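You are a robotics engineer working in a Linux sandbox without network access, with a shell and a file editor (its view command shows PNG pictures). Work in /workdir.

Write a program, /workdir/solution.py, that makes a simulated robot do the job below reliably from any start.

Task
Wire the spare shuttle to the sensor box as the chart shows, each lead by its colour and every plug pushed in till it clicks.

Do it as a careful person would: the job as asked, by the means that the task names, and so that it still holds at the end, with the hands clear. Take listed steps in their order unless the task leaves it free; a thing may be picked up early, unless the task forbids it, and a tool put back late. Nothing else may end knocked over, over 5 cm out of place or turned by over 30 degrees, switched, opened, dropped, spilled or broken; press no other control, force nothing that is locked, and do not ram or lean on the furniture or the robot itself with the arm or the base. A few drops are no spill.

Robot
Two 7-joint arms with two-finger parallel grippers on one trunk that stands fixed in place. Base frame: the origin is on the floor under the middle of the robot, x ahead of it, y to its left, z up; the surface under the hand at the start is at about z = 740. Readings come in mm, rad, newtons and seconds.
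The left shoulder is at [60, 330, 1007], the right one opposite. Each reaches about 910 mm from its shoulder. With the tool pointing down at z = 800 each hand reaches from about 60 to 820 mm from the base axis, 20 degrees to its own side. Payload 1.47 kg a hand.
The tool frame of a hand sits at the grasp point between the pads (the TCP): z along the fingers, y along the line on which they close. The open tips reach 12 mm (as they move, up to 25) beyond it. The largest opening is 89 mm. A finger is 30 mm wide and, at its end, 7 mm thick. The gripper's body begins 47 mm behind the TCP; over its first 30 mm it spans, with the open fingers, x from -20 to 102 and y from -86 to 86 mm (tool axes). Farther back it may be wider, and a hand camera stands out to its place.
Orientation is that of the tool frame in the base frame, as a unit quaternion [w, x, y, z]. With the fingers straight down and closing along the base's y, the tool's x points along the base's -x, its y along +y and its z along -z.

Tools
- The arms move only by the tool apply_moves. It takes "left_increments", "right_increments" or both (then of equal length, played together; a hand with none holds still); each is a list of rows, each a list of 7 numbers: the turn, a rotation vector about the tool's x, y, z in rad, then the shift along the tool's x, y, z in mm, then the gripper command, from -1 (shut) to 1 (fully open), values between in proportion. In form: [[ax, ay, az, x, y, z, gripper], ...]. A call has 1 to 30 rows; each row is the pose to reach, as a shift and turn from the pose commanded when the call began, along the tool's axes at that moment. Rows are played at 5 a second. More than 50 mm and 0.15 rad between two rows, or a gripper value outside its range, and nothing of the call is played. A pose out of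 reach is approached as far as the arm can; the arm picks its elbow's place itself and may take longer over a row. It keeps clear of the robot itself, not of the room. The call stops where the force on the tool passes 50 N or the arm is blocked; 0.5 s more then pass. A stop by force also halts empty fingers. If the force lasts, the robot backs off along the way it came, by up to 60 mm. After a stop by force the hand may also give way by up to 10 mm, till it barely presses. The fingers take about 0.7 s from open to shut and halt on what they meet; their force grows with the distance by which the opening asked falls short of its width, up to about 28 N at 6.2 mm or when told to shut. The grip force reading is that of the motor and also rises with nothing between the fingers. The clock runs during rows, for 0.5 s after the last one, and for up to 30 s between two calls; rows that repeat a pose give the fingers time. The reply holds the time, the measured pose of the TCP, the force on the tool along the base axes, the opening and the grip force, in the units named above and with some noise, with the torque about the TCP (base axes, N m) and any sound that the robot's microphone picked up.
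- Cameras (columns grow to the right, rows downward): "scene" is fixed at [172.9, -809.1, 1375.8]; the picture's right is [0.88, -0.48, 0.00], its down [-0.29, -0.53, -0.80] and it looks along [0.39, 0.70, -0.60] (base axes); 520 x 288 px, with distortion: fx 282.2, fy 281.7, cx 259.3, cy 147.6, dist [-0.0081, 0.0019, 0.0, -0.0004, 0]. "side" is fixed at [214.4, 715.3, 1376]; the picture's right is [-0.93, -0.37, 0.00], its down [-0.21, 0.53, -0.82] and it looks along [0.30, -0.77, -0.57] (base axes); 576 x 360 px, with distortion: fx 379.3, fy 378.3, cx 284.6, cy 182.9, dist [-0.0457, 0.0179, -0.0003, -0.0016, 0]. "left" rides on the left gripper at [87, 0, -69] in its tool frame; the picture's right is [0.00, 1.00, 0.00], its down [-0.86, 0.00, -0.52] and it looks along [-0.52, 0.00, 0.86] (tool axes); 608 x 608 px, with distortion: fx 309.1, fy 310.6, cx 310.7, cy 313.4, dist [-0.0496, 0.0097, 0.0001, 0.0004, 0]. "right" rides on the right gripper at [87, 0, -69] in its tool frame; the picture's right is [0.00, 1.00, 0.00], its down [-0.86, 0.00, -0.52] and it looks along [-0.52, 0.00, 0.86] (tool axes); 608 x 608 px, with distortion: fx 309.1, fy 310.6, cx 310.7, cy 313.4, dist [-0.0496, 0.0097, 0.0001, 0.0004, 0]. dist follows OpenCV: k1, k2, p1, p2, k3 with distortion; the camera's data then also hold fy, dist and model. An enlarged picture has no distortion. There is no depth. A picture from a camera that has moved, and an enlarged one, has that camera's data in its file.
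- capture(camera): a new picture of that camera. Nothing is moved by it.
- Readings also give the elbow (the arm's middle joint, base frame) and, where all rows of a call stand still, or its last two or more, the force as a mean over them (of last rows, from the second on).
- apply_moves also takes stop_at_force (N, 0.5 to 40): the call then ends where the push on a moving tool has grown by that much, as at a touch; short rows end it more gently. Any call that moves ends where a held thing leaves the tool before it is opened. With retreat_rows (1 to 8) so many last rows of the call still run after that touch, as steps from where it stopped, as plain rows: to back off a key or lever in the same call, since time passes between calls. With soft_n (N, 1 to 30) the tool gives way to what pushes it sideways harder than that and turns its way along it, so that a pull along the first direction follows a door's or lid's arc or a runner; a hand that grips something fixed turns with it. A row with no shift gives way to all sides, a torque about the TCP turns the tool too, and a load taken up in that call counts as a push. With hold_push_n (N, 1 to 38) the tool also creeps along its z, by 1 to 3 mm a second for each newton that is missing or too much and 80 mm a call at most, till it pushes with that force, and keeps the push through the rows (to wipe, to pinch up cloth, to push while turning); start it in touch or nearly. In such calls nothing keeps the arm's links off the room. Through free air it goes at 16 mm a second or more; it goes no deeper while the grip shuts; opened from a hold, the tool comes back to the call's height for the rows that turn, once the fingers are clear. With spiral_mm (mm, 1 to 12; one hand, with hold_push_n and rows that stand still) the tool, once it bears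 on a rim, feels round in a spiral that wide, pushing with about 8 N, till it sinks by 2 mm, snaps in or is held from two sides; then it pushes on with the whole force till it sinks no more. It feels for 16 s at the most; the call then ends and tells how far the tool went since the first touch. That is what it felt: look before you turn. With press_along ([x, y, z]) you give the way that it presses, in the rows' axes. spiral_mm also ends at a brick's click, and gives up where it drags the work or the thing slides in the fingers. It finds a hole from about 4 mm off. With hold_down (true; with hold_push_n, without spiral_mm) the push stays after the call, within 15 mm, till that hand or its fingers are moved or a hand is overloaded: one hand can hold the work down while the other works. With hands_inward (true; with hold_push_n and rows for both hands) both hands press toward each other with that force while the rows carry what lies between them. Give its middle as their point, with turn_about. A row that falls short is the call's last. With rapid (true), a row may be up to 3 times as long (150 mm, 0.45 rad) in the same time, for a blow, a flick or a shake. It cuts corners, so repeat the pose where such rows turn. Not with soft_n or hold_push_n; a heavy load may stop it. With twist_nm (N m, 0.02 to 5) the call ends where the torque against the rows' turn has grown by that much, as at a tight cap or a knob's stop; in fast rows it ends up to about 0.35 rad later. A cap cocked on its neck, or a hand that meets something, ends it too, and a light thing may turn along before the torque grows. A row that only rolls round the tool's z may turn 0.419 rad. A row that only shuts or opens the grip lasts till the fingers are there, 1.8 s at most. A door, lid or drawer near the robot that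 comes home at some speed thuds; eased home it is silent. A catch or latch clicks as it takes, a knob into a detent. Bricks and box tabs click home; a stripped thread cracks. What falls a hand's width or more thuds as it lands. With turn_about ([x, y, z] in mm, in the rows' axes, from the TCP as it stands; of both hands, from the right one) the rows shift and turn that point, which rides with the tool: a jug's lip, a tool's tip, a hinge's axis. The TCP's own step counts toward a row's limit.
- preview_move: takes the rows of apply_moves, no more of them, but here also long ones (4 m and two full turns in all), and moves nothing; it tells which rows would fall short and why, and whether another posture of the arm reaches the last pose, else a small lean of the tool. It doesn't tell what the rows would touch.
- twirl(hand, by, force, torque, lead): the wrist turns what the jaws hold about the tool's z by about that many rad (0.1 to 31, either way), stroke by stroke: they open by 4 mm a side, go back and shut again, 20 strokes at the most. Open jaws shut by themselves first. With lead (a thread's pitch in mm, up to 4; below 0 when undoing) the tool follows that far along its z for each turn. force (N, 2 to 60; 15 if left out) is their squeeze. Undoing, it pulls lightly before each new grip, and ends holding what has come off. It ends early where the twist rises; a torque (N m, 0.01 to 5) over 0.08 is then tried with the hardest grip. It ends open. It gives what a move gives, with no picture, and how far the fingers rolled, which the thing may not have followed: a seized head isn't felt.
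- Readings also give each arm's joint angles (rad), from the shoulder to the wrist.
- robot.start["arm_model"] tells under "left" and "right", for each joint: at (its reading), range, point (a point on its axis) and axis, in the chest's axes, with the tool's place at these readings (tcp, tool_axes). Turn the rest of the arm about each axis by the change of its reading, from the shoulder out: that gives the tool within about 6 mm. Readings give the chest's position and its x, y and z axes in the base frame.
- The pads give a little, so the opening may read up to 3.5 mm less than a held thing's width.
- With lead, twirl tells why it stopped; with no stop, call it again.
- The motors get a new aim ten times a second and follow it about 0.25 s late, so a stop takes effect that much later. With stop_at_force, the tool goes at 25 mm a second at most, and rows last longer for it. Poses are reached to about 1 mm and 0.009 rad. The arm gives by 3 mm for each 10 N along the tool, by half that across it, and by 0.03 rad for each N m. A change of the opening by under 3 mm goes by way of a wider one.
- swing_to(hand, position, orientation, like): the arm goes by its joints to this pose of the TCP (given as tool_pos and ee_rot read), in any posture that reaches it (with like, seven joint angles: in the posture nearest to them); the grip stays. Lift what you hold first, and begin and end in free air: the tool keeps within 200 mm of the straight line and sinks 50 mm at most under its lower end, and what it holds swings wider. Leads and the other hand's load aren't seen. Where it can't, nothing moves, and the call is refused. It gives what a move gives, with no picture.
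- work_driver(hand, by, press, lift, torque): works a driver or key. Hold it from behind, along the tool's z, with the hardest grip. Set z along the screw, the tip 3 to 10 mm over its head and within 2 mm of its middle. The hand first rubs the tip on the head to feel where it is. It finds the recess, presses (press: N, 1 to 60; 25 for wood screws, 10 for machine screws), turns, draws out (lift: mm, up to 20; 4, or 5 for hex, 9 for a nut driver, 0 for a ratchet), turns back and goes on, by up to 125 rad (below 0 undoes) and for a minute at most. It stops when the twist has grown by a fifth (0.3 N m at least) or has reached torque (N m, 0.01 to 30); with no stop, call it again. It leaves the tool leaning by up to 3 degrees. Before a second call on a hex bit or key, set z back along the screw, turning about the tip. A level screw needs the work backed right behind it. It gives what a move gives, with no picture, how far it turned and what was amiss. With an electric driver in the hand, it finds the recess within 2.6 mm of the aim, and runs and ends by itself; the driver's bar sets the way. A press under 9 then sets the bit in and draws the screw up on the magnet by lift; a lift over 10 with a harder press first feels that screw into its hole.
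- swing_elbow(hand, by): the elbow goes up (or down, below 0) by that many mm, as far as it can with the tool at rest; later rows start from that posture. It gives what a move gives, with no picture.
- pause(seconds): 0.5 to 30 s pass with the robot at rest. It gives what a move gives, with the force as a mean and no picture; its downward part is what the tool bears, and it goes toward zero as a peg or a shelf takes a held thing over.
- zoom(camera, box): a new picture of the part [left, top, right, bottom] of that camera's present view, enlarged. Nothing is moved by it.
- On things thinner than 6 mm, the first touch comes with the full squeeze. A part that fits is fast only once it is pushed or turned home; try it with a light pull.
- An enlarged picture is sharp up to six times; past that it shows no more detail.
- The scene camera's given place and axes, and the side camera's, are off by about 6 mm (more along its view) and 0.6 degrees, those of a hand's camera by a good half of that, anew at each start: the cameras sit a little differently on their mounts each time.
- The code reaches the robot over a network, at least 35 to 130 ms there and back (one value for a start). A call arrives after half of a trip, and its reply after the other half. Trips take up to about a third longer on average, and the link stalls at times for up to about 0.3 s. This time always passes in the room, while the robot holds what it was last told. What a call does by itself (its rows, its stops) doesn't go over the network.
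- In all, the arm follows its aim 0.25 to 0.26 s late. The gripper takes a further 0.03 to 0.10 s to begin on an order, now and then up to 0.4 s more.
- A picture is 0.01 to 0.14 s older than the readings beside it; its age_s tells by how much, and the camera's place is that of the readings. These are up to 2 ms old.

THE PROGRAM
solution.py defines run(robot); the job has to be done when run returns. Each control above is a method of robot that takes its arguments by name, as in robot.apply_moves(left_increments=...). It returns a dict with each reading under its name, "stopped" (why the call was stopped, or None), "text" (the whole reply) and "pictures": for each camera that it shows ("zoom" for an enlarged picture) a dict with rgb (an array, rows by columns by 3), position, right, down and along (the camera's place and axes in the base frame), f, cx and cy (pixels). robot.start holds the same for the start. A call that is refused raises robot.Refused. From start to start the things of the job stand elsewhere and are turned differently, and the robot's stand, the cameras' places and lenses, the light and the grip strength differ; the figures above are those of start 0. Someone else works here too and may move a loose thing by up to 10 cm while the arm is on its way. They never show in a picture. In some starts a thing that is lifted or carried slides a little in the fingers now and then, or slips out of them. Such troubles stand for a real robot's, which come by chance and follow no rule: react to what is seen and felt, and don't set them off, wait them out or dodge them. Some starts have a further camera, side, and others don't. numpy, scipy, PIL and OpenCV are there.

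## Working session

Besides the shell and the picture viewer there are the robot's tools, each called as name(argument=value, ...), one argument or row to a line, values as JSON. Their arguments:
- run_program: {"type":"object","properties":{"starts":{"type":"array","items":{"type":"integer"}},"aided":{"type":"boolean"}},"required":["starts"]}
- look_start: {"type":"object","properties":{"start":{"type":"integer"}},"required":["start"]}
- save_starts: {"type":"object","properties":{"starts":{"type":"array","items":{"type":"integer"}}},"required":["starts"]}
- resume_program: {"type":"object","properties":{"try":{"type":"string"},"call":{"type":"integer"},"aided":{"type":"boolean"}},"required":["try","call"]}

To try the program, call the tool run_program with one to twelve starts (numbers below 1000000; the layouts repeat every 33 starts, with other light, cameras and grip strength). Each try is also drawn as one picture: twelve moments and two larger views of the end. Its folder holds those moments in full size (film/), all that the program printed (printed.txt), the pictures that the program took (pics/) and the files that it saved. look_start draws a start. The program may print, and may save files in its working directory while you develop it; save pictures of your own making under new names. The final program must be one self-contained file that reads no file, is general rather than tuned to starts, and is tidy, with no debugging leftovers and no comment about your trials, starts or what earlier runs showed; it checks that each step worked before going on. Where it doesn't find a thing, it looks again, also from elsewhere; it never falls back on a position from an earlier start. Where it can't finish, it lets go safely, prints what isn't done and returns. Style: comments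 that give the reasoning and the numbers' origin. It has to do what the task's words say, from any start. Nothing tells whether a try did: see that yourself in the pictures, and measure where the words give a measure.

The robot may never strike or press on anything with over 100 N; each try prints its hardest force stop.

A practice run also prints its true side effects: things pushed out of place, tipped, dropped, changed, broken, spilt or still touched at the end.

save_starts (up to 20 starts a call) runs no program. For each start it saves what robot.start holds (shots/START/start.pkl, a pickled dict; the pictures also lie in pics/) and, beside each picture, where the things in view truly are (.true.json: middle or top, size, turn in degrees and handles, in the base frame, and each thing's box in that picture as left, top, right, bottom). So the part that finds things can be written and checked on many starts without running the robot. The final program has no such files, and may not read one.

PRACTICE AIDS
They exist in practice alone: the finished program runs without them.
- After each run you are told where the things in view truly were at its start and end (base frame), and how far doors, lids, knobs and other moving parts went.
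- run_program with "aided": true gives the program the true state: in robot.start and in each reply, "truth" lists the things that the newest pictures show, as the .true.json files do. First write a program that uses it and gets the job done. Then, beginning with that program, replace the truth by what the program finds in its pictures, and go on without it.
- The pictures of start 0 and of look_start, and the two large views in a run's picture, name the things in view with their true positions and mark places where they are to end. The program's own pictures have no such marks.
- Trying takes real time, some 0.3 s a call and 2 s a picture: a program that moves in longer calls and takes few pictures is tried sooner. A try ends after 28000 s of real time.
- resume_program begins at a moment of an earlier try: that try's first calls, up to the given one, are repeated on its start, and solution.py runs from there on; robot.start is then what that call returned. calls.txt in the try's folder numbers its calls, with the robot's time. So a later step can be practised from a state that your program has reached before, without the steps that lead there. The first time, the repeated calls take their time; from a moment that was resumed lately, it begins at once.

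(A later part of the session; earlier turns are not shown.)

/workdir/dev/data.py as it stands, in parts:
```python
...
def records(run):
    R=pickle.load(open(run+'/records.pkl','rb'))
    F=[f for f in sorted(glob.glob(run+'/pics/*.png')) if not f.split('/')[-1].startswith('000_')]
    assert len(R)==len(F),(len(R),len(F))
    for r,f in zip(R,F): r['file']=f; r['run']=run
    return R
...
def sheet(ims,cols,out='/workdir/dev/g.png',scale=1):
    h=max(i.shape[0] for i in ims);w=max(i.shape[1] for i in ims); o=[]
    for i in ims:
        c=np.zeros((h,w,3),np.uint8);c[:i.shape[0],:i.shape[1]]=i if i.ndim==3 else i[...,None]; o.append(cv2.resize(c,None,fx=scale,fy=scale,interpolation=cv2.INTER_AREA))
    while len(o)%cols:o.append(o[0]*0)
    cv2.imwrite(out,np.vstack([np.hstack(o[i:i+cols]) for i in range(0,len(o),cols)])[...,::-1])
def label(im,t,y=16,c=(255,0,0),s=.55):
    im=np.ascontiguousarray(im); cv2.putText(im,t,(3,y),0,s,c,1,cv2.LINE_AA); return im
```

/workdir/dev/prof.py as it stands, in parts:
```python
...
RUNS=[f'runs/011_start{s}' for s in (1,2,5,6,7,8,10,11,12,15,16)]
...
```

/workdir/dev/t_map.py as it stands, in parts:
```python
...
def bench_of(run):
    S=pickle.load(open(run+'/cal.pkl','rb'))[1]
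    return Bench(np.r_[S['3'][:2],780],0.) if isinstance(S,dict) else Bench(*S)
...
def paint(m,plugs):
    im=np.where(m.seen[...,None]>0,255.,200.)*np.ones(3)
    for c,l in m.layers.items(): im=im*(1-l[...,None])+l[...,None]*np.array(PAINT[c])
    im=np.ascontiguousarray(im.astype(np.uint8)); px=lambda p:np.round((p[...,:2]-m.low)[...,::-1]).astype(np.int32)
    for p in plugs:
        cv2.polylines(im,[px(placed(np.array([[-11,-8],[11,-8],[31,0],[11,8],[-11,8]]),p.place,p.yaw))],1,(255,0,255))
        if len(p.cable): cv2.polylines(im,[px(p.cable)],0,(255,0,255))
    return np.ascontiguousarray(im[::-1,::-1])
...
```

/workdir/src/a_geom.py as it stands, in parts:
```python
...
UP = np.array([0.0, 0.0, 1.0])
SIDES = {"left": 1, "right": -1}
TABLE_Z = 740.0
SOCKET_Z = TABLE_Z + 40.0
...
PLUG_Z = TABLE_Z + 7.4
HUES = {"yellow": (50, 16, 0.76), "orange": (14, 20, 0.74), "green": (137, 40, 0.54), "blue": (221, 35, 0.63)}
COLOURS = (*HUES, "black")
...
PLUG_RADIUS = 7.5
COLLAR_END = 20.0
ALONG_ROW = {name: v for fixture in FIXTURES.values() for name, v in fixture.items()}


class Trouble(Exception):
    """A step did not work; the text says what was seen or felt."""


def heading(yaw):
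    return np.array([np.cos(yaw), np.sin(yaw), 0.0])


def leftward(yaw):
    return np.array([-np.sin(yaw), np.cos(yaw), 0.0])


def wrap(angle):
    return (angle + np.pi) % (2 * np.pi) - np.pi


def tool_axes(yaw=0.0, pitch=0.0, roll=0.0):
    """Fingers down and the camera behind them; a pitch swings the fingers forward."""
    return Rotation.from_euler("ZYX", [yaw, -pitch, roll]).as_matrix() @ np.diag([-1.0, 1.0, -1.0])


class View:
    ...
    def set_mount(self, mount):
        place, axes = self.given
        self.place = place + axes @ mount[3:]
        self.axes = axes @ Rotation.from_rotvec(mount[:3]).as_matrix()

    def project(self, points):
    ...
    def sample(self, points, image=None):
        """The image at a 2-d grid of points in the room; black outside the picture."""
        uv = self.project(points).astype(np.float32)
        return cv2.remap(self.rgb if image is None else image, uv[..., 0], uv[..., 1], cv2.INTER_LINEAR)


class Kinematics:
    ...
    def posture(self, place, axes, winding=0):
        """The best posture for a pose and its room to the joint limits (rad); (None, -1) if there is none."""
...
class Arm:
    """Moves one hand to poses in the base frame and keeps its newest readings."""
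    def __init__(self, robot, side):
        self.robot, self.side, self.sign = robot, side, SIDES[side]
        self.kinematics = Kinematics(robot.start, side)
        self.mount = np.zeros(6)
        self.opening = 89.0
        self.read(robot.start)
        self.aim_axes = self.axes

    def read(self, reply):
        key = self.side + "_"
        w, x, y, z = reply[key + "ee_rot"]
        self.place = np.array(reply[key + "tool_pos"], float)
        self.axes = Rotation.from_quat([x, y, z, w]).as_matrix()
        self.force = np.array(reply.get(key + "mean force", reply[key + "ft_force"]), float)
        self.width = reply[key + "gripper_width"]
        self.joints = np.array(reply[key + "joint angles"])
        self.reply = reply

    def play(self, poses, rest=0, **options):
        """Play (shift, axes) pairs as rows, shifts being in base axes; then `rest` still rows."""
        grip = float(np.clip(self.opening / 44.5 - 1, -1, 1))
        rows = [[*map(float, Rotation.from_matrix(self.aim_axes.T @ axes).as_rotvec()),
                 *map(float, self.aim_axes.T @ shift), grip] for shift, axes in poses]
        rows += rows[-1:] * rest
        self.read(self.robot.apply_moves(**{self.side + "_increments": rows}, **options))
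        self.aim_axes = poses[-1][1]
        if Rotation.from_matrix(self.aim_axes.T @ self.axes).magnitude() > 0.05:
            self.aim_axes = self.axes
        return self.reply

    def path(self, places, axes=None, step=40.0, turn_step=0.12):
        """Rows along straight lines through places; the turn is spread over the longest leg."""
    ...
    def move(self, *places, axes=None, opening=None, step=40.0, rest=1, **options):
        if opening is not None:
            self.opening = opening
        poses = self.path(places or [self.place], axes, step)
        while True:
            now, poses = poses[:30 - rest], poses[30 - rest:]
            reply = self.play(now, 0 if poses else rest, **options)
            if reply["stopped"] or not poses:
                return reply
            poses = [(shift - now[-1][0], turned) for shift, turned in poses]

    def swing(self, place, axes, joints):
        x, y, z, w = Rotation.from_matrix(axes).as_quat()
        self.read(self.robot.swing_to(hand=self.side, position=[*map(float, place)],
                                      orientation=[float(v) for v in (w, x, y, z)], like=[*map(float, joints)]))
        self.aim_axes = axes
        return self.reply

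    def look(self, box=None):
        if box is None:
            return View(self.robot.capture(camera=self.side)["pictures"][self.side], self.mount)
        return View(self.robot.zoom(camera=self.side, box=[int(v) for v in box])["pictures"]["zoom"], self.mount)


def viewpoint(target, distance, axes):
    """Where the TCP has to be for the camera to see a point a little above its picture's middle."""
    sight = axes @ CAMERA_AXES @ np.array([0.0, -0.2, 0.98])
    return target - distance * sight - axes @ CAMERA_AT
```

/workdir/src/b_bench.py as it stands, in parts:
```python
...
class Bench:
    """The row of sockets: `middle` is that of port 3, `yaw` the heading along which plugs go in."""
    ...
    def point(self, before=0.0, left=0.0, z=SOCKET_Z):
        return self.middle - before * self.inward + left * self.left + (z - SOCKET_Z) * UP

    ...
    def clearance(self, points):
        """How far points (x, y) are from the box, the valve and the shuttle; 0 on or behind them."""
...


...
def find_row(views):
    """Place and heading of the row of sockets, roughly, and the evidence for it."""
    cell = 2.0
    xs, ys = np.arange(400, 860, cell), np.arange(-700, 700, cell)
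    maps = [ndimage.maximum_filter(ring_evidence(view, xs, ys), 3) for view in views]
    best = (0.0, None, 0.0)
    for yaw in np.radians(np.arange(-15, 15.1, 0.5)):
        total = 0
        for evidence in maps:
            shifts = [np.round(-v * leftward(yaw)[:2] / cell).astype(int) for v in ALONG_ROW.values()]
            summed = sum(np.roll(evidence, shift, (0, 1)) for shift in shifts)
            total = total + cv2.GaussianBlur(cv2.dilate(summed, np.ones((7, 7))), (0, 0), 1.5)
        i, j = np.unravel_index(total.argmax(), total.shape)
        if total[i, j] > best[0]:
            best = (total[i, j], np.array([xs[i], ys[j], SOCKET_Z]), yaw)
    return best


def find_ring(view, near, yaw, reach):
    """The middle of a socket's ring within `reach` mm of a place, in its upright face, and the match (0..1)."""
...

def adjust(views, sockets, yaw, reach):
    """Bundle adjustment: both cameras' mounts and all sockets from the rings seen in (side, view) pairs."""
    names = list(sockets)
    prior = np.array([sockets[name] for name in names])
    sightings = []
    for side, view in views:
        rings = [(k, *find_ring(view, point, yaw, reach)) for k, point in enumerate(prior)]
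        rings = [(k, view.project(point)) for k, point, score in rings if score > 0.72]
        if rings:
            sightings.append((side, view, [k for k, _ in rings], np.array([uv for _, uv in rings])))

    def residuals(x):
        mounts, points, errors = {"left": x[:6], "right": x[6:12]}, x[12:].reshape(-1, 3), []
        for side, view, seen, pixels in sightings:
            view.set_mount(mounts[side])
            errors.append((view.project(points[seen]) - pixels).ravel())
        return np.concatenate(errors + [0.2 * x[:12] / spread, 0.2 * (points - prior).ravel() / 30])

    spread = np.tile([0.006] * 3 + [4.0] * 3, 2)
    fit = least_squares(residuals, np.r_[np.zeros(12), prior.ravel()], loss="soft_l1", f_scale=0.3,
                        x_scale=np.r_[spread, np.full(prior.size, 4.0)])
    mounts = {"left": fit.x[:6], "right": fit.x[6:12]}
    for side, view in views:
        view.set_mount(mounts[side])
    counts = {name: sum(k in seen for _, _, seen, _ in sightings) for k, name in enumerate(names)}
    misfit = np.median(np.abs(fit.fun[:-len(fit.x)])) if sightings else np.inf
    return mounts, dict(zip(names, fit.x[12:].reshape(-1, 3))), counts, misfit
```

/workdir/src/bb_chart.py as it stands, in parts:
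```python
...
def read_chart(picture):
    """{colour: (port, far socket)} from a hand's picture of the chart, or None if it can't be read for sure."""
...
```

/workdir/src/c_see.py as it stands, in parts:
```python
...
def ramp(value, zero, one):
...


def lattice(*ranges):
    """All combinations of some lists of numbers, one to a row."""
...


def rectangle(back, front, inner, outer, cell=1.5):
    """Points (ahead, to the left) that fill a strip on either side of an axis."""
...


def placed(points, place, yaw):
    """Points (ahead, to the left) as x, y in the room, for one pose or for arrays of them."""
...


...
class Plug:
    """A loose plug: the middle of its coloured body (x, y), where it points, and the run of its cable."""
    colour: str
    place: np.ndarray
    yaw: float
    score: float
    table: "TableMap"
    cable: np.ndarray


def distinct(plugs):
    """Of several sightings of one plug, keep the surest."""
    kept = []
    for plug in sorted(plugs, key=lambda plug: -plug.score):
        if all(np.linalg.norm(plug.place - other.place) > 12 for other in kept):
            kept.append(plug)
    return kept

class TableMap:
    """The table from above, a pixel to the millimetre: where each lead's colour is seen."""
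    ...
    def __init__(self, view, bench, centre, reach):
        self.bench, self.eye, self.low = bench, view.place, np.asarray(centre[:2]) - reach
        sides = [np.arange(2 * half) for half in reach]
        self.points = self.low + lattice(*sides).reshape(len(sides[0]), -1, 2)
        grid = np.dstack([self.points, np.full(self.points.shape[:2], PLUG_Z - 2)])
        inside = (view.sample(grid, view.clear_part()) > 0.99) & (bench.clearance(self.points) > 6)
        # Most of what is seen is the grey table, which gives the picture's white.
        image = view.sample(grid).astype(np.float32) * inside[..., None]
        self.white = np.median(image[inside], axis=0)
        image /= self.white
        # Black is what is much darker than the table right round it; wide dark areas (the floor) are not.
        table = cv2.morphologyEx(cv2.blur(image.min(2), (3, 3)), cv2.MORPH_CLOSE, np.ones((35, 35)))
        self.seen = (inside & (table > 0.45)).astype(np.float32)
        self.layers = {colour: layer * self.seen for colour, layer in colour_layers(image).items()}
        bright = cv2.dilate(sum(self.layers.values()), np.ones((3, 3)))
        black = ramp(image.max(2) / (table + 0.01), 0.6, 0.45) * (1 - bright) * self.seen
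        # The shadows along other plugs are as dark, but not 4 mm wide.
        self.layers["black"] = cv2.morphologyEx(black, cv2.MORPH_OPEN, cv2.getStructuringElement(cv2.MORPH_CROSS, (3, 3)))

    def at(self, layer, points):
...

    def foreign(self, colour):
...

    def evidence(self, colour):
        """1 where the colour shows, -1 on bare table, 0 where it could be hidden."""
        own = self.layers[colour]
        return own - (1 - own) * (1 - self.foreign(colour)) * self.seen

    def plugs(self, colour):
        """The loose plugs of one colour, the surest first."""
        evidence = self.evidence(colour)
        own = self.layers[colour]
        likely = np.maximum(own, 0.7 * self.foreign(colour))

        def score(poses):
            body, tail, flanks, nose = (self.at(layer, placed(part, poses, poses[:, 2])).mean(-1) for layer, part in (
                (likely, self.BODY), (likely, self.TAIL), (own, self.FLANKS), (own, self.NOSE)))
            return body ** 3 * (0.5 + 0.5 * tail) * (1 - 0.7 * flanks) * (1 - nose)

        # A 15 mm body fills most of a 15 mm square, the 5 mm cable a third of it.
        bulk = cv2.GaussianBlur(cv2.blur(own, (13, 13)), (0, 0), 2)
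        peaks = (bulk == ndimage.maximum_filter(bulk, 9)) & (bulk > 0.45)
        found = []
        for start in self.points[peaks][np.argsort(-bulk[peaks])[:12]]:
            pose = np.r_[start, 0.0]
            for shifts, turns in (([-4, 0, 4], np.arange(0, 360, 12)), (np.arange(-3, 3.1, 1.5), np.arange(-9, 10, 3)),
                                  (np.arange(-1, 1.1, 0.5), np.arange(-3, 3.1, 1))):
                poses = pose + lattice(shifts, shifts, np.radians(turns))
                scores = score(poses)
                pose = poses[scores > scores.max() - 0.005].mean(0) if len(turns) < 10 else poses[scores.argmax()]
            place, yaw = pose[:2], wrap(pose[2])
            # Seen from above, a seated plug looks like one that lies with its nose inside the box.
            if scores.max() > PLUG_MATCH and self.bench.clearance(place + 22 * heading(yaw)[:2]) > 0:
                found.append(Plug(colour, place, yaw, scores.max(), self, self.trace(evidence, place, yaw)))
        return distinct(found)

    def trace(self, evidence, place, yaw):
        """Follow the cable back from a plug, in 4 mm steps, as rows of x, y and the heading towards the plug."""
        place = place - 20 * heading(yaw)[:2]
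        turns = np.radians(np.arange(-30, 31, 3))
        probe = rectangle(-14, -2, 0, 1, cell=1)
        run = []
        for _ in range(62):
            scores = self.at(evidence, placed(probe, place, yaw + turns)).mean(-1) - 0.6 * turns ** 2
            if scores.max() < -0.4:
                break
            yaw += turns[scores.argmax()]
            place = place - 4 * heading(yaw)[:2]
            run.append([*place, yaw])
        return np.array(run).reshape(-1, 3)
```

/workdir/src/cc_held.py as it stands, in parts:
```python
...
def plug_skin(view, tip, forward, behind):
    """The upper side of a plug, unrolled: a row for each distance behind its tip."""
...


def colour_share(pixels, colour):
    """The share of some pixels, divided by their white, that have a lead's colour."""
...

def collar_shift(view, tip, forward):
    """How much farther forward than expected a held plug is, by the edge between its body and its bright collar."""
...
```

```bash
cd /workdir; python3 - <<'E'
s=open('src/b_bench.py').read()
a=s.index("def adjust(")
s=s[:a]+'''def adjust(views, bench, reach):
    """Fit both cameras' mounts and the bench's place to the rings seen in (side, view) pairs.

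    Returns the mounts, the bench and whether the fit can be trusted."""
    sightings = []
    for side, view in views:
        rings = [(left, *find_ring(view, bench.point(left=left), bench.yaw, reach)) for left in ALONG_ROW.values()]
        rings = [(left, *view.project(point)) for left, point, score in rings if score > RING_MATCH]
        if rings:
            sightings.append((side, view, np.array(rings)))

    def unpack(x):
        return {"left": x[:6], "right": x[6:12]}, Bench(bench.middle + [x[12], x[13], 0], bench.yaw + x[14])

    def residuals(x):
        mounts, moved = unpack(x)
        errors = [0.2 * x / spread]
        for side, view, rings in sightings:
            view.set_mount(mounts[side])
            errors.append((view.project(moved.point(left=rings[:, :1])) - rings[:, 1:]).ravel())
        return np.concatenate(errors)

    spread = np.r_[np.tile([0.006] * 3 + [4.0] * 3, 2), 30, 30, 0.1]
    fit = least_squares(residuals, np.zeros(15), loss="soft_l1", f_scale=0.3, x_scale=spread)
    mounts, moved = unpack(fit.x)
    for side, view in views:
        view.set_mount(mounts[side])
    enough = all(sum(len(rings) for hand, _, rings in sightings if hand == side) >= 12 for side in SIDES)
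    return mounts, moved, enough and np.median(np.abs(fit.fun[15:])) < 0.5
'''
s=s.replace("best = (0.0, None, 0.0)","best = (0.0, None)").replace("best = (total[i, j], np.array([xs[i], ys[j], SOCKET_Z]), yaw)","best = (total[i, j], Bench(np.array([xs[i], ys[j], SOCKET_Z]), yaw))")
s=s.replace('"""Place and heading of the row of sockets, roughly, and the evidence for it."""','"""The evidence for the likeliest place of the row of sockets, and that place, to about 10 mm."""')
open('src/b_bench.py','w').write(s)

s=open('src/a_geom.py').read()
s=s.replace("COLLAR_END = 20.0","""COLLAR_END = 20.0
RING_MATCH = 0.72
PIN_DEPTH = 11.5
TABLE_DEPTH = 340.0
CABLE_LENGTH = 450.0
CABLE_RADIUS = 2.4
TOUCH_Z = TABLE_Z + 25
CARRY_Z = 832.0
LOOK_Z = 900.0
PICK_OPENING = 24.0
GRIP_BEHIND = 2.5
TIP_AHEAD = 33.5
LEAST_ROOM = 0.1""")
s=s.replace('''        self.read(robot.start)
        self.aim_axes = self.axes
''','''        self.pops = 0
        self.read(robot.start)
        self.aim_axes = self.axes
''')
s=s.replace('''        self.reply = reply

''','''        self.heard = reply.get("heard") or ""
        self.pops += "pop" in self.heard
        self.reply = reply

''',1)
s=s.replace('''        self.aim_axes = poses[-1][1]
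        if Rotation.from_matrix(self.aim_axes.T @ self.axes).magnitude() > 0.05:
            self.aim_axes = self.axes
        return self.reply
''','''        # Rows count from the commanded pose; after a turn that fell short only the measured one is known.
        short = Rotation.from_matrix(poses[-1][1].T @ self.axes).magnitude() > 0.02
        self.aim_axes = self.axes if short else poses[-1][1]
        return self.reply["stopped"]
''')
s=s.replace('''            reply = self.play(now, 0 if poses else rest, **options)
            if reply["stopped"] or not poses:
                return reply
''','''            stopped = self.play(now, 0 if poses else rest, **options)
            if stopped or not poses:
                return stopped
''')
a=s.index("    def swing(self"); b=s.index("    def look(self")
s=s[:a]+'''    def swing(self, place, axes, joints):
        x, y, z, w = Rotation.from_matrix(axes).as_quat()
        try:
            self.read(self.robot.swing_to(hand=self.side, position=[*map(float, place)], like=[*map(float, joints)],
                                          orientation=[float(v) for v in (w, x, y, z)]))
        except self.robot.Refused:
            return False
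        self.aim_axes = axes
        if self.reply["stopped"]:
            raise Trouble(f"the {self.side} arm was stopped on its way: {self.reply['stopped']}")
        return True

    def travel(self, place, axes, winding=None):
        """Go through free air to a pose, in the given winding of the wrist or else the roomier one."""
        postures = [self.kinematics.posture(place, axes, w) for w in ((0, 1) if winding is None else (winding,))]
        joints, room = postures[0] if postures[0][1] > LEAST_ROOM else max(postures, key=lambda p: p[1])
        if room < 0.02:
            raise Trouble(f"the {self.side} arm can't reach {np.round(place)}")
        # Winding the wrist round sweeps the hand's camera in a wide circle: that is done high up.
        rewinds = abs(joints[6] - self.joints[6]) > 2.5
        if rewinds and min(place[2], self.place[2]) < 950:
            self.rise()
            high = np.r_[place[:2], max(place[2], 1000)]
            over, room = self.kinematics.posture(high, axes, winding=int(joints[6] > 0))
            if room > 0.02:
                self.swing(high, axes, over)
        if not self.swing(place, axes, joints):
            self.rise()
            self.swing(*self.parking, self.kinematics.posture(*self.parking)[0])
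            if not self.swing(place, axes, joints):
                raise Trouble(f"the {self.side} arm finds no way to {np.round(place)}")

    def rise(self):
        if self.place[2] < 990:
            self.move(np.r_[self.place[:2], 1000])

    def park(self):
        if np.linalg.norm(self.place - self.parking[0]) > 5:
            self.travel(*self.parking, winding=0)

'''+s[b:]
s=s.replace("        self.pops = 0\n","        self.pops = 0\n        self.parking = (np.array([380.0, self.sign * 430, 1050]), tool_axes(self.sign * 0.5))\n")
open('src/a_geom.py','w').write(s)

s=open('src/c_see.py').read()
s=s.replace('''        self.layers["black"] = cv2.morphologyEx(black, cv2.MORPH_OPEN, cv2.getStructuringElement(cv2.MORPH_CROSS, (3, 3)))
''','''        black = cv2.morphologyEx(black, cv2.MORPH_OPEN, cv2.getStructuringElement(cv2.MORPH_CROSS, (3, 3)))
        patches, count = ndimage.label(black > 0.15)
        areas = ndimage.sum_labels(black, patches, np.arange(count + 1))
        self.layers["black"] = black * (areas > 70)[patches] * (patches > 0)
''')
s=s.replace("self.trace(evidence, place, yaw)))","self.trace(colour, place - 20 * heading(yaw)[:2], yaw)))")
s=s.replace("        evidence = self.evidence(colour)\n        own = self.layers[colour]\n        likely","        own = self.layers[colour]\n        likely")
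a=s.index("    def evidence(self"); b=s.index("    def plugs(self")
s=s[:a]+s[b:]
a=s.index("    def trace(")
s=s[:a]+'''    def trace(self, colour, place, yaw):
        """Follow a cable back from a place, in 4 mm steps, as rows of x, y and the heading towards its plug."""
        own = self.layers[colour]
        # 1 where the colour shows, -1 on bare table, 0 where it could be hidden.
        evidence = own - (1 - own) * (1 - self.foreign(colour)) * self.seen
        turns = np.radians(np.arange(-30, 31, 3))
        probe = rectangle(-14, -2, 0, 1, cell=1)
        run = [place]
        while len(run) < 64 and self.at(self.seen, place[None])[0] > 0.5:
            scores = self.at(evidence, placed(probe, place, yaw + turns)).mean(-1) - 0.6 * turns ** 2
            if scores.max() < -0.4:
                break
            yaw += turns[scores.argmax()]
            place = place - 4 * heading(yaw)[:2]
            run.append(place)
        if len(run) < 2:
            return np.array([[*place, yaw]])
        dx, dy = ndimage.uniform_filter1d(-np.gradient(run, axis=0), 5, axis=0, mode="nearest").T
        return np.c_[run, np.unwrap(np.arctan2(dy, dx))]
'''
s=s.replace('''    cable: np.ndarray

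''','''    cable: np.ndarray

    def points(self, shape):
        return placed(shape, self.place, self.yaw)

    def line(self):
        """Points along the middle of the plug and of its cable."""
        return np.vstack([self.points(rectangle(-16, 30, 0, 0, cell=4)), self.cable[:, :2]])

''',1)
open('src/c_see.py','w').write(s)
E
cat > src/d_plan.py <<'E'


# ---------------------------------------------------------------- what to do next

@dataclass
class Scene:
    """What a survey shows: the loose plugs, and the colour in each socket that is filled."""
    plugs: list
    filled: dict


class Surroundings:
    """What is in the way of the fingers near one lead, on one map."""

    def __init__(self, table, scene, plug):
        self.table, self.own, self.foreign = table, table.layers[plug.colour], table.foreign(plug.colour)
        bench = table.bench
        self.tall = np.zeros_like(self.own)
        for name, colour in scene.filled.items():
            socket = bench.socket(name)[:2]
            if colour != plug.colour:
                aloft = np.linalg.norm(table.points - socket, axis=-1) < ALOFT
                self.tall = np.maximum(self.tall, table.layers[colour] * aloft)
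            self.block(socket, bench.yaw, [(0, 11), (-45, 11), (-65, 3), (-65, -3), (-45, -11), (0, -11)])
        for other in scene.plugs:
            if other is not plug:
                self.block(other.place, other.yaw, [(30, 3), (20, 6), (-11, 6), (-11, -6), (20, -6), (30, -3)])

    def block(self, place, yaw, outline):
        corners = placed(np.array(outline, float), place, yaw) - self.table.low
        cv2.fillConvexPoly(self.tall, np.round(corners[:, ::-1]).astype(np.int32), 1.0)

    def area(self, layer, place, yaw, *strip):
        """Square millimetres of a layer within a strip (back, front, inner, outer) about some poses."""
        back, front, inner, outer = strip
        share = self.table.at(layer, placed(rectangle(*strip), place, yaw)).mean(-1)
        return share * (front - back) * 2 * (outer - inner)

    def hand_fits(self, place, yaw):
        """The hand's body (54 x 124 mm, lower than the top of the box at a pick) stays off the fixtures."""
        return self.table.bench.clearance(placed(rectangle(-27, 27, 0, 62, cell=14), place, yaw)).min(-1) > 3

    def on_plug(self, place, yaw):
        """For a grip on a plug with its body here: how much lies on it or stands near, and how much lies beside it."""
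        across = self.area(self.foreign, place, yaw, -20, 18, 0, 7) + self.area(self.foreign, place, yaw, 18, 29, 0, 3)
        tall = self.area(self.tall, place, yaw, -20, 21, 0, 24) + self.area(self.tall, place, yaw, 21, 38, 0, 7)
        beside = self.area(np.maximum(self.own, self.foreign), place, yaw, -19, 14, 10.5, 20)
        return across + tall + 100 * ~self.hand_fits(place, yaw), beside

    def on_cable(self, place, yaw):
        """How much is in the way of a grip on the cable here."""
        unseen = self.area(1 - self.own, place, yaw, -12, 12, 0, 1)
        return (np.maximum(unseen - 15, 0) + self.area(self.foreign, place, yaw, -18, 18, 0, 18)
                + self.area(self.own, place, yaw, -18, 18, 8, 18) + self.area(self.tall, place, yaw, -20, 24, 0, 23)
                + 100 * ~self.hand_fits(place, yaw))


def nearness(line, plug, far, near):
    """1 if a line of points comes within `near` of a plug's middle line, 0 if it stays `far` away."""
    if not len(line):
        return 0.0
    axis = plug.points(rectangle(-18, 26, 0, 0, cell=4))
    return float(ramp(np.linalg.norm(line[:, None] - axis, axis=-1).min(), far, near))


def cover(bench, socket, partner, plug):
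    """How badly the half of a wired lead that hangs from `socket` would cover a loose plug (0..1)."""
    angle = np.linspace(0, np.pi / 2, 30)
    before = np.r_[0, 10, 20, 30 + 180 * np.sin(angle)]
    left = ALONG_ROW[socket] + (ALONG_ROW[partner] - ALONG_ROW[socket]) / 2 * np.r_[0, 0, 0, 1 - np.cos(angle)]
    line = bench.point(before[:, None], left[:, None])[:, :2]
    return max(nearness(line[before < ALOFT], plug, 50, 25), 0.7 * nearness(line, plug, 35, 12))


def lies_on(upper, lower):
    """Whether the lead of one plug lies on that of another: where they meet, the lower one's colour breaks off."""
    def gaps(plug):
        line = plug.line()
        line = ndimage.zoom(line[np.r_[7:0:-1, 13:len(line)]], (3, 1), order=1)
        table = plug.table
        return line[(table.at(table.layers[plug.colour], line) < 0.4) & (table.at(table.seen, line) > 0.9)]

    def within(points, others, distance):
        return (np.linalg.norm(points[:, None] - others, axis=-1) < distance).any(1)

    hidden = gaps(lower)
    hidden = hidden[within(hidden, upper.line(), 5)]
    # Black also fades where it passes over a bright colour; then that one breaks off as well.
    return bool((~within(hidden, gaps(upper), 6) | (upper.colour == "black")).any())


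def next_lead(scene, bench, wiring):
    """The colour to wire now: the first of the order in which the leads get least in each other's way."""
    loose = {colour: [plug for plug in scene.plugs if plug.colour == colour] for colour in COLOURS}
    loose = {colour: plugs for colour, plugs in loose.items() if plugs}

    def harm(first, later):
        ends = wiring[first]
        covering = sum(cover(bench, socket, partner, plug) for socket, partner in (ends, ends[::-1])
                       for plug in loose[later] if socket not in scene.filled)
        pairs = list(itertools.product(loose[first], loose[later]))
        crowding = max(0.3 * nearness(other.line(), plug, 24, 18) + nearness(other.line(), plug, 8, 5)
                       for plug, other in pairs)
        dragging = 0.8 * any(lies_on(other, plug) for plug, other in pairs)
        half_done = 0.1 * any(socket in scene.filled for socket in wiring[later])
        return covering + crowding + dragging + half_done

    harms = {pair: harm(*pair) for pair in itertools.permutations(loose, 2)}
    order = min(itertools.permutations(loose), key=lambda order: sum(map(harms.get, itertools.combinations(order, 2))))
    DEBUG("order", order, {k: round(v, 1) for k, v in harms.items() if v > 0.15})
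    return order[0]


def next_end(scene, bench, colour, ends):
    """The plug of a lead to put in now, and its socket."""
    plugs = [plug for plug in scene.plugs if plug.colour == colour]
    sockets = sorted((name for name in ends if name not in scene.filled), key=ALONG_ROW.get)
    if len(plugs) == 1:
        return plugs[0], min(sockets, key=lambda name: np.linalg.norm(bench.socket(name)[:2] - plugs[0].place))
    # The right end goes to the right socket, so that the cable gets no curl. The way it bends tells which that is.
    plugs.sort(key=lambda plug: plug.place @ bench.left[:2] + 100 * (plug.cable[-1, 2] - plug.cable[0, 2]))

    def drawback(k):
        plug, other = plugs[k], plugs[1 - k]
        spread = (bench.socket(sockets[k])[:2] - other.place) @ bench.left[:2] * (2 * k - 1)
        hindered = Surroundings(plug.table, scene, plug).on_plug(plug.place, plug.yaw)[0] > SPECK
        # The loose end stays easiest to pick if the ends are left about as far apart as the cable likes to lie.
        return abs(spread - 200) / 200 + 1.5 * (spread < 70) + 0.5 * hindered + cover(bench, sockets[k], sockets[1 - k], other)

    k = min((0, 1), key=drawback)
    return plugs[k], sockets[k]


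def pulls(scene, plug, around, spot, tether):
    """Ways to pull a plug into the open by a spot of its cable, the best first.

    Each is (where the hand goes, the heading it turns to, where the plug's body ends up)."""
    bench, grip = plug.table.bench, spot[:2]
    length = np.linalg.norm(plug.place - grip)
    distances, turns = lattice(length + np.arange(40, 200, 15), np.radians(np.arange(-90, 91, 10))).T
    yaws = np.arctan2(*(plug.place - grip)[::-1]) + turns
    ways = np.c_[np.cos(yaws), np.sin(yaws)]
    goals = plug.place - distances[:, None] * ways
    bodies = goals + length * ways
    margin = np.array([[0, 0], [12, 0], [-12, 0], [0, 10], [0, -10]])
    still = Surroundings(plug.table, scene, plug)
    still.own = np.zeros_like(still.own)
    hindrance, beside = still.on_plug(placed(margin, bodies, yaws), np.repeat(yaws[:, None], len(margin), 1))
    share = np.linspace(0.2, 1, 8)[:, None, None]
    route, route_yaws = grip + share * (goals - grip), spot[2] + share[..., 0] * wrap(yaws - spot[2])
    swept = around.area(around.tall, route, route_yaws, -18, 18, 0, 18).max(0) + 100 * ~around.hand_fits(route, route_yaws).all(0)
    before = (bench.middle[:2] - np.array([goals, bodies])) @ bench.inward[:2]
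    overhang = np.maximum(before[0] - (TABLE_DEPTH - 60), 0) + np.maximum(before[1] - (TABLE_DEPTH - 110), 0)
    taut = 0 if tether is None else np.maximum(np.linalg.norm(goals - tether, axis=1) + length + 30 - CABLE_LENGTH, 0)
    costs = (2 * np.tanh(hindrance / 30).mean(1) + 0.3 * np.tanh(beside / 30).mean(1) + 2 * np.tanh(swept / 30)
             + overhang / 60 + taut / 15 + np.linalg.norm(goals - grip, axis=1) / 300
             + 0.25 * np.abs(wrap(yaws - spot[2])) + 0.25 * np.abs(wrap(yaws - bench.yaw)))
    return [(costs[k], goals[k], wrap(yaws[k]), bodies[k]) for k in np.argsort(costs)]
E
cat > src/e_job.py <<'E'


# ---------------------------------------------------------------- the job

def level(place, z):
    return np.array([place[0], place[1], z])


class Job:
    def __init__(self, robot):
        self.arms = {side: Arm(robot, side) for side in SIDES}
        self.bench = self.wiring = None
        self.colour_of = {}
        self.clicked = set()
        self.setbacks = []

    def alone(self, arm):
        for other in self.arms.values():
            if other is not arm:
                other.park()
        return arm

    def nearer_arm(self, place):
        return self.arms["left" if place[1] > 0 else "right"]

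    # ---- looking

    def find_bench(self):
        for x, y, pitch in ((430, 220, 0.45), (360, 260, 0.4), (520, 200, 0.5)):
            for arm in self.arms.values():
                arm.travel(np.array([x, arm.sign * y, 1020.0]), tool_axes(0, pitch))
                arm.move(opening=89, rest=2)
            views = [(side, arm.look()) for side, arm in self.arms.items()]
            evidence, bench = find_row([view for _, view in views])
            DEBUG("row", evidence, bench.middle, bench.yaw)
            if evidence < 3:
                continue
            for (side, arm), left in zip(self.arms.items(), (110, -170)):
                self.alone(arm)
                for distance, yaw, pitch, roll in ((280, 0.45, 0.55, 0), (280, -0.45, 0.55, 0), (250, 0, 0.65, 0.35),
                                                   (250, 0, 0.65, -0.35), (250, 0, 0.8, 0), (240, 0, 0.25, 0)):
                    axes = tool_axes(bench.yaw + yaw, pitch, roll)
                    place = viewpoint(bench.point(left=left), distance, axes)
                    if arm.kinematics.posture(place, axes)[1] > LEAST_ROOM:
                        arm.travel(place, axes, winding=0)
                        arm.move(rest=2)
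                        views.append((side, arm.look()))
                arm.park()
            for reach in (14, 3):
                mounts, bench, trusted = adjust(views, bench, reach)
            DEBUG("bench", len(views), bench.middle, bench.yaw, trusted, mounts)
            if trusted:
                for side, arm in self.arms.items():
                    arm.mount = mounts[side]
                self.bench = bench
                return
        raise Trouble("the row of sockets was not found")

    def find_chart(self):
        for left, distance in ((0, 470), (120, 440), (-120, 440), (0, 520)):
            axes = tool_axes(self.bench.yaw, 1.0)
            place = viewpoint(self.bench.point(-170, left, 900), distance, axes)
            arm = self.alone(self.nearer_arm(place))
            try:
                arm.travel(place, axes)
            except Trouble:
                continue
            arm.move(rest=2)
            self.wiring = read_chart(arm.look().rgb) or read_chart(arm.look([110, 40, 510, 440]).rgb)
            if self.wiring:
                print("chart:", ", ".join(f"{colour} {port} - {name}" for colour, (port, name) in self.wiring.items()))
                self.colour_of = {name: colour for colour, ends in self.wiring.items() for name in ends}
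                return
        raise Trouble("the chart could not be read")

    def overview(self, before, shift):
        """Three pictures from 390 mm above the table, which together show it along the whole bench."""
        left, right = self.arms.values()
        places = [self.bench.point(before, along + shift, 1060) for along in (310, -345, -20)]
        middle = self.nearer_arm(places[2])
        views = []
        for arm, place in zip((left, right, middle), places):
            if arm is middle and not views[1:] and middle.place[2] < 1000:
                pass
            try:
                arm.travel(place, tool_axes(self.bench.yaw))
            except Trouble:
                continue
            arm.move(opening=89, rest=1)
            views.append(arm.look())
        return [(view, TableMap(view, self.bench, view.place + [70, 0, 0], (220, 330))) for view in views]

    def survey(self):
        sightings, filled = [], None
        for before, shift in ((150, 0), (230, 130), (230, -130)):
            looks = self.overview(before, shift)
            if filled is None:
                filled = {name: self.colour_of[name] for name in self.clicked if self.looks_filled(name, looks)}
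            sightings += [plug for _, table in looks for colour in COLOURS for plug in table.plugs(colour)]
            plugs, complete = [], True
            for colour, ends in self.wiring.items():
                wanted = sum(name not in filled for name in ends)
                found = distinct([plug for plug in sightings if plug.colour == colour])[:wanted]
                complete &= len(found) == wanted and all(plug.score > 0.65 for plug in found)
                # Of equally good sightings, that from most nearly overhead shows truest what lies round the plug.
                plugs += [min((other for other in sightings if other.colour == colour and other.score > 0.85 * plug.score
                               and np.linalg.norm(other.place - plug.place) < 12),
                              key=lambda other: abs(other.table.eye[1] - other.place[1])) for plug in found]
            if complete:
                break
        scene = Scene(plugs, filled)
        DEBUG_SCENE(scene, looks)
        return scene

    def looks_filled(self, name, looks):
        socket, inward = self.bench.socket(name), self.bench.inward
        view, table = min(looks, key=lambda look: abs(look[0].place[1] - socket[1]))
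        skin = plug_skin(view, socket + PIN_DEPTH * inward, inward, np.arange(24, 40, 0.5)) / table.white
        return find_ring(view, socket, self.bench.yaw, 3)[1] < 0.6 and colour_share(skin, self.colour_of[name]) > 0.5

    def look_down(self, arm, winding, place, yaw, facing):
        """A map of the table round a place, from a camera nearly straight above it."""
        self.alone(arm).travel(*self.looking_pose(place, facing), winding)
        arm.move(opening=89, rest=2)
        view = arm.look()
        DEBUG_LOOK(view)
        return TableMap(view, self.bench, place, (100, 100))

    @staticmethod
    def looking_pose(place, yaw):
        return level(place + 52 * heading(yaw)[:2], LOOK_Z), tool_axes(yaw)

    # ---- choosing a hand

    def choose_hand(self, *poses):
        """The arm and wrist winding with most room at all of some poses (place, axes), or None."""
        options = []
        for arm, winding in itertools.product(self.arms.values(), (0, 1)):
            room = 0.3
            for place, axes in poses:
                if room > LEAST_ROOM:
                    room = min(room, arm.kinematics.posture(place, axes, winding)[1])
            if room > LEAST_ROOM:
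                own_side = arm.sign * np.mean([place[1] for place, _ in poses])
                options.append((room - 0.05 * winding + 2e-4 * own_side, arm, winding))
        return max(options, key=lambda option: option[0])[1:] if options else None

    def hand_for(self, body, yaw, socket):
        seat = self.bench.point(TIP_AHEAD, ALONG_ROW[socket], SOCKET_Z + 19)
        return self.choose_hand((level(body, TOUCH_Z), tool_axes(yaw)), (seat, tool_axes(self.bench.yaw)),
                                self.looking_pose(body, yaw))

    # ---- handling

    def descend(self, arm, place, yaw, opening, lift):
        """Lower the open fingers astride a place until their tips are `lift` mm above the table."""
        arm.move(level(place, 870), level(place, 818), axes=tool_axes(yaw), opening=opening)
        stopped = arm.move(level(place, 790), step=5, stop_at_force=5)
        stopped = stopped or arm.move(level(place, 782), step=4, stop_at_force=5)
        stopped = stopped or arm.move(level(place, TOUCH_Z + (lift if lift > 3 else -4)), step=3, stop_at_force=5)
        height = arm.place[2] - TOUCH_Z
        DEBUG("descend", height, arm.place[:2] - place, bool(stopped))
        if height > max(lift, 4) + 2.5:
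            raise Trouble(f"the fingers met something {height:.0f} mm above the table")
        if stopped:
            arm.move(arm.place + min(lift, 1.5) * UP)

    def let_go(self, arm):
        arm.move(opening=26, rest=2)
        if arm.place[2] < LOOK_Z:
            arm.move(arm.place + 55 * UP, level(arm.place - 20 * self.bench.inward, max(LOOK_Z + 20, arm.place[2] + 60)), step=25)

    def held_tip(self, arm, colour, below):
        """The tip of the held plug in the tool's axes; trouble if the plug is gone or another lead is caught on it."""
        if not 13 < arm.width < 16.5:
            raise Trouble(f"the fingers are {arm.width:.0f} mm apart, not 15 as on a plug")
        view = arm.look([245, 360, 375, 490])
        forward = -arm.axes[:, 0]
        tip = arm.place + arm.axes @ [-TIP_AHEAD, 0, below]
        skin = plug_skin(view, tip, forward, np.arange(12, 42, 0.5))
        skin = skin / self.white[arm.side] * 1.5
        caught = [other for other in HUES if other != colour and colour_share(skin, other) > 0.07]
        shift, contrast = collar_shift(view, tip, forward)
        DEBUG("held", arm.width, shift, contrast, caught)
        if caught:
            raise Trouble(f"the {caught[0]} lead is caught on the {colour} plug")
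        if contrast < 0.3 or not -6 < shift < 10:
            raise Trouble(f"the {colour} plug sits badly in the fingers")
        return np.array([-TIP_AHEAD - shift, 0, below])

    def carry(self, arm, goal, axes, height=CARRY_Z):
        """Up, across and down with something in the hand; a pull of 5 N, half of what unseats a plug, stops it."""
        stopped = arm.move(level(arm.place, height), level(goal, height), goal, axes=axes, step=12, stop_at_force=5)
        DEBUG("carry", arm.place - goal, arm.force, arm.width, stopped, arm.heard)
        if stopped:
            raise Trouble(f"the carry was stopped: {stopped}")

    def insert(self, arm, colour, name, below):
        socket, inward = self.bench.socket(name), self.bench.inward
        for search in (False, True):
            tip = self.held_tip(arm, colour, below)
            # The joints' play shifts the hand by up to 3 mm when it sets off in a new direction. Creeping up in
            # steps, each aimed anew from the readings, takes that up before the pin gets to the hole.
            for gap in (8, 5.5, 3.5, 2, 1.5):
                arm.move(socket - gap * inward - arm.axes @ tip, step=3, stop_at_force=6)
                off = arm.place + arm.axes @ tip - socket
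                DEBUG("  creep", off)
                if gap <= 2 and np.hypot(off @ self.bench.left, off[2]) < 0.6:
                    break
            if search:
                arm.play([(np.zeros(3), arm.aim_axes)], rest=5, hold_push_n=18, spiral_mm=5, press_along=[-1, 0, 0])
            else:
                arm.move(arm.place + 22 * inward, step=1.5, rest=2, stop_at_force=20)
            depth = (arm.place + arm.axes @ tip - socket) @ inward
            DEBUG("push", search, depth, arm.place + arm.axes @ tip - socket, arm.heard, arm.force, arm.reply["text"][-300:] if search else "")
            if "snap" in arm.heard and depth > 6:
                return
            arm.move(arm.place - (depth + 12) * inward, step=3, rest=2)
        raise Trouble(f"the {colour} plug did not click into {name}")

    def plug_in(self, scene, plug, name, arm, winding):
        table = self.look_down(arm, winding, plug.place, plug.yaw, plug.yaw)
        self.white[arm.side] = table.white
        seen = [other for other in table.plugs(plug.colour) if np.linalg.norm(other.place - plug.place) < 12]
        if not seen:
            raise Trouble(f"the {plug.colour} plug is not where it was seen")
        body, yaw = seen[0].place, seen[0].yaw
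        hindrance, beside = Surroundings(table, scene, plug).on_plug(body, yaw)
        DEBUG("close", body, np.degrees(yaw), seen[0].score, hindrance, beside)
        if hindrance > SPECK:
            return False
        # With a cable lying right beside the plug, the tips stay just above that cable.
        self.descend(arm, body - GRIP_BEHIND * heading(yaw)[:2], yaw, PICK_OPENING, 4.5 if beside > SPECK else 1.5)
        arm.move(opening=0, rest=2)
        origin, below = (arm.place, arm.aim_axes), arm.place[2] - PLUG_Z
        tip = self.held_tip(arm, plug.colour, below)
        try:
            axes = tool_axes(self.bench.yaw)
            self.carry(arm, self.bench.socket(name) - 12 * self.bench.inward - axes @ tip, axes)
            self.insert(arm, plug.colour, name, below)
        except Trouble:
            if arm.width > 3:
                self.put_back(arm, *origin)
            raise
        self.clicked.add(name)
        self.let_go(arm)
        return True

    def put_back(self, arm, place, axes):
        """Lay the held plug down where it was taken from or, if the way there is barred, where the hand is."""
        try:
            self.carry(arm, place + 10 * UP, axes)
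        except Trouble:
            pass
        arm.move(level(arm.place, place[2]), step=4, stop_at_force=4)

    def pull_clear(self, scene, plug, name):
        """Take a plug that can't be gripped where it lies by its cable, and pull it to where it can."""
        around = Surroundings(plug.table, scene, plug)
        tether = next((self.bench.point(40, ALONG_ROW[other])[:2] for other, colour in scene.filled.items()
                       if colour == plug.colour), None)
        costs = np.tanh(around.on_cable(plug.cable[:, :2], plug.cable[:, 2]) / 30)
        costs = 4 * ndimage.maximum_filter1d(costs, 3) + np.arange(len(costs)) / 30
        costs += [2 * self.setbacks_at(spot[:2], 20) for spot in plug.cable]
        plans = []
        for k in [k for k in np.argsort(costs) if k >= 4][:12:3]:
            spot = plug.cable[k]
            for cost, goal, yaw, body in pulls(scene, plug, around, spot, tether)[:40:2]:
                if not self.hand_for(body, yaw, name):
                    continue
                # A cable may be gripped either way round.
                hands = [(flip, self.choose_hand(self.looking_pose(spot[:2], spot[2] + flip),
                                                 (level(spot, TOUCH_Z), tool_axes(spot[2] + flip)),
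                                                 (level(goal, TOUCH_Z), tool_axes(yaw + flip)))) for flip in (0, np.pi)]
                hands = [(flip, hand) for flip, hand in hands if hand]
                if hands:
                    plans.append((costs[k] + cost, k, goal, yaw, *hands[0]))
                    break
        if not plans:
            raise Trouble(f"there is no way to get at the {plug.colour} plug")
        cost, k, goal, yaw, flip, (arm, winding) = min(plans, key=lambda plan: plan[0])
        spot = plug.cable[k]
        DEBUG("pull", plug.colour, cost, k, spot, goal, np.degrees(yaw), flip, arm.side, winding)
        self.setbacks.append(spot[:2])
        table = self.look_down(arm, winding, spot[:2], spot[2], spot[2] + flip)
        start = plug.cable[max(k - 6, 0)]
        run = table.trace(plug.colour, start[:2], start[2])[min(k, 4):10]
        if not len(run):
            raise Trouble(f"the {plug.colour} cable is not where it was seen")
        hindrance = Surroundings(table, scene, plug).on_cable(run[:, :2], run[:, 2])
        grip = run[np.argmin(hindrance + 0.2 * np.linalg.norm(run[:, :2] - spot[:2], axis=1))]
        DEBUG("cable", grip, hindrance)
        if hindrance.min() > 3 * SPECK:
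            raise Trouble(f"there is no room for the fingers at the {plug.colour} cable")
        self.descend(arm, grip[:2], grip[2] + flip, 18, 0.7)
        arm.move(opening=0, rest=2)
        DEBUG("cable width", arm.width)
        if not 0.8 < arm.width < 11:
            raise Trouble(f"the fingers are {arm.width:.0f} mm apart, not on the {plug.colour} cable")
        try:
            self.carry(arm, level(goal, TOUCH_Z + 6), tool_axes(yaw + flip), TOUCH_Z + 17)
        finally:
            self.let_go(arm)

    def setbacks_at(self, place, distance):
        return sum(np.linalg.norm(place - other) < distance for other in self.setbacks)

    def step(self, scene):
        colour = next_lead(scene, self.bench, self.wiring)
        plug, name = next_end(scene, self.bench, colour, self.wiring[colour])
        hand = self.hand_for(plug.place, plug.yaw, name)
        DEBUG("STEP", colour, name, plug.place, np.degrees(plug.yaw), plug.score, hand and (hand[0].side, hand[1]))
        if hand and not self.setbacks_at(plug.place, 12):
            try:
                if self.plug_in(scene, plug, name, *hand):
                    return
            except Trouble:
                self.setbacks.append(plug.place)
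                raise
        self.pull_clear(scene, plug, name)

    def wire(self):
        self.white = {}
        for _ in range(40):
            scene = self.survey()
            self.clicked = set(scene.filled)
            if len(scene.filled) == len(ALONG_ROW):
                return
            if not scene.plugs:
                raise Trouble("the plugs that are still loose can't be found")
            try:
                self.step(scene)
            except Trouble as trouble:
                print(f"{trouble}; looking again")
                DEBUG("TROUBLE", trouble)
                self.hands_off()

    def hands_off(self):
        for arm in self.arms.values():
            if arm.opening < 80 and arm.place[2] < LOOK_Z:
                self.let_go(arm)


def run(robot):
    job = Job(robot)
    try:
        job.find_bench()
        job.find_chart()
        job.wire()
    except Trouble as trouble:
        print(trouble)
    job.hands_off()
    for arm in job.arms.values():
        arm.park()
    missing = [name for name in ALONG_ROW if name not in job.clicked]
    print("not done: no plug in " + ", ".join(missing) if missing else "all ten plugs are in")
E
sed -i 's/^LEAST_ROOM = 0.1/LEAST_ROOM = 0.1\nALOFT = 150.0\nSPECK = 10.0/' src/a_geom.py
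cat > dev/hooks.py <<'E'


import builtins, pickle, time
np.set_printoptions(precision=1, suppress=True, linewidth=220)
_LOG = open('log.txt', 'w'); _N = [0, 0]; _JOB = []; _REC = []
def DEBUG(*a):
    t = max((arm.reply.get('clock', 0) for arm in _JOB[0].arms.values())) if _JOB else 0
    builtins.print(f'[{_N[0]} t{t:.0f}]', *[round(float(v), 2) if isinstance(v, (float, np.floating)) else v for v in a], file=_LOG, flush=True)
def _count(robot):
    for name in ('apply_moves', 'swing_to', 'capture', 'zoom'):
        def wrapped(f=getattr(robot, name), **k):
            _N[0] += 1
            r = f(**k)
            if r.get('heard') and r['heard'] != 'snap': DEBUG('HEARD', r['heard'])
            return r
        setattr(robot, name, wrapped)
def DEBUG_SCENE(scene, looks):
    b = _JOB[0].bench; _N[1] += 1
    xs = np.arange(b.middle[0] + 30, b.middle[0] - 345, -1.5); ys = np.arange(b.middle[1] + 540, b.middle[1] - 570, -1.5)
    G = np.stack(np.broadcast_arrays(xs[:, None], ys[None], 745.), -1)
    k = np.argmin([np.abs(ys - v.place[1]) for v, _ in looks], 0); im = np.zeros(G.shape, np.uint8)
    for i, (v, t) in enumerate(looks): im[:, k == i] = np.clip(v.sample(G) / t.white * 170, 0, 255)[:, k == i]
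    px = lambda p: np.round(np.stack([ys[0] - p[..., 1], xs[0] - p[..., 0]], -1) / 1.5).astype(np.int32)
    for p in scene.plugs: cv2.polylines(im, [px(p.points(np.array([[-14, -11], [14, -11], [36, 0], [14, 11], [-14, 11]])))], 1, (255, 0, 255))
    cv2.putText(im, str(_N[0]), (3, 15), 0, .5, (255, 0, 0)); cv2.imwrite(f'map{_N[1]:02d}.jpg', im[..., ::-1])
    DEBUG('SCENE', sorted(scene.filled), [(p.colour[:3], round(float(p.score), 2)) for p in scene.plugs if p.score < .85], len(scene.plugs))
    pickle.dump(({s: a.mount for s, a in _JOB[0].arms.items()}, (b.middle, b.yaw)), open('cal.pkl', 'wb'))
def DEBUG_LOOK(view): pass
_init = Job.__init__
def _job_init(self, robot):
    _count(robot); _init(self, robot); _JOB.append(self)
Job.__init__ = _job_init
def print(*a):
    DEBUG('PRINT', *a)
    if str(a[0]).startswith(('not done', 'all ten')): builtins.print(*a)
E
cat > mk.sh <<'E'
cd /workdir; cat src/*.py dev/hooks.py > solution.py; python3 -m pyflakes solution.py 2>/dev/null | head; python3 -m py_compile solution.py
E
sh mk.sh; cat > dev/t_close.py <<'E'
import sys,time; sys.path.insert(0,'dev')
from prof import *
from t_map import bench_of,paint
np.set_printoptions(precision=2,suppress=True,linewidth=200); E=[];ims=[]
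CH={'1':'yellow','HOME SENSOR':'yellow','2':'blue','VALVE OUT':'blue','3':'orange','PART SENSOR':'orange','4':'black','VALVE BACK':'black','5':'green','END SENSOR':'green'}
for run in RUNS:
    b=bench_of(run); R=records(run)
    for i,r in enumerate(R):
        if r['tag']!='high': continue
        t=min([t for t in r['truth'] if 'plug' in t['name'] and t['centre'][2]<770],key=lambda t:np.linalg.norm(t['centre'][:2]-r['place'][:2]+8*-r['axes'][:2,0]))
        y=np.radians(t['yaw']+90); c=np.array(t['centre'][:2])-4.5*heading(y)[:2]; m=TableMap(view(r),b,c,(100,100)); col=t['name'][:-5]
        P=[p for p in m.plugs(col) if np.linalg.norm(p.place-c)<12]
        if not P: print('miss',r['file']); continue
        p=P[0]; filled={n:CH[n] for n in CH if any('plug' in t['name'] and np.linalg.norm(t['centre']-b.socket(n)+[15,0,0])<5 for t in r['truth'])}
        h,bs=Surroundings(m,Scene([],filled),p).on_plug(p.place,p.yaw)
        E.append([(p.place-c)@heading(y)[:2],(p.place-c)@leftward(y)[:2],np.degrees(wrap(p.yaw-y)),p.score])
        if h>3 or bs>3:
            im=view(r).sample(np.dstack([m.points,np.full((200,200),747.)]))[::-1,::-1]
            ims.append(label(np.hstack([im[40:160,50:150],paint(m,[])[40:160,50:150]]),f'{h:.0f} {bs:.0f} z{R[i+3]["place"][2]:.0f} w{R[i+3]["width"]}',s=.45))
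print(len(E),len(ims),np.percentile(E,[0,2,10,50,90,98,100],axis=0).T); sheet(ims,6,scale=1.5)
E
python3 dev/t_close.py
```

```text
106 20 [[ 0.32  0.48  0.83  1.82  2.7   3.01  3.69]
 [-1.41 -1.29 -0.91  0.1   0.85  1.07  1.49]
 [-1.86 -1.32 -0.78 -0.08  0.52  0.71  0.89]
 [ 0.63  0.72  0.99  1.    1.    1.    1.  ]]
```

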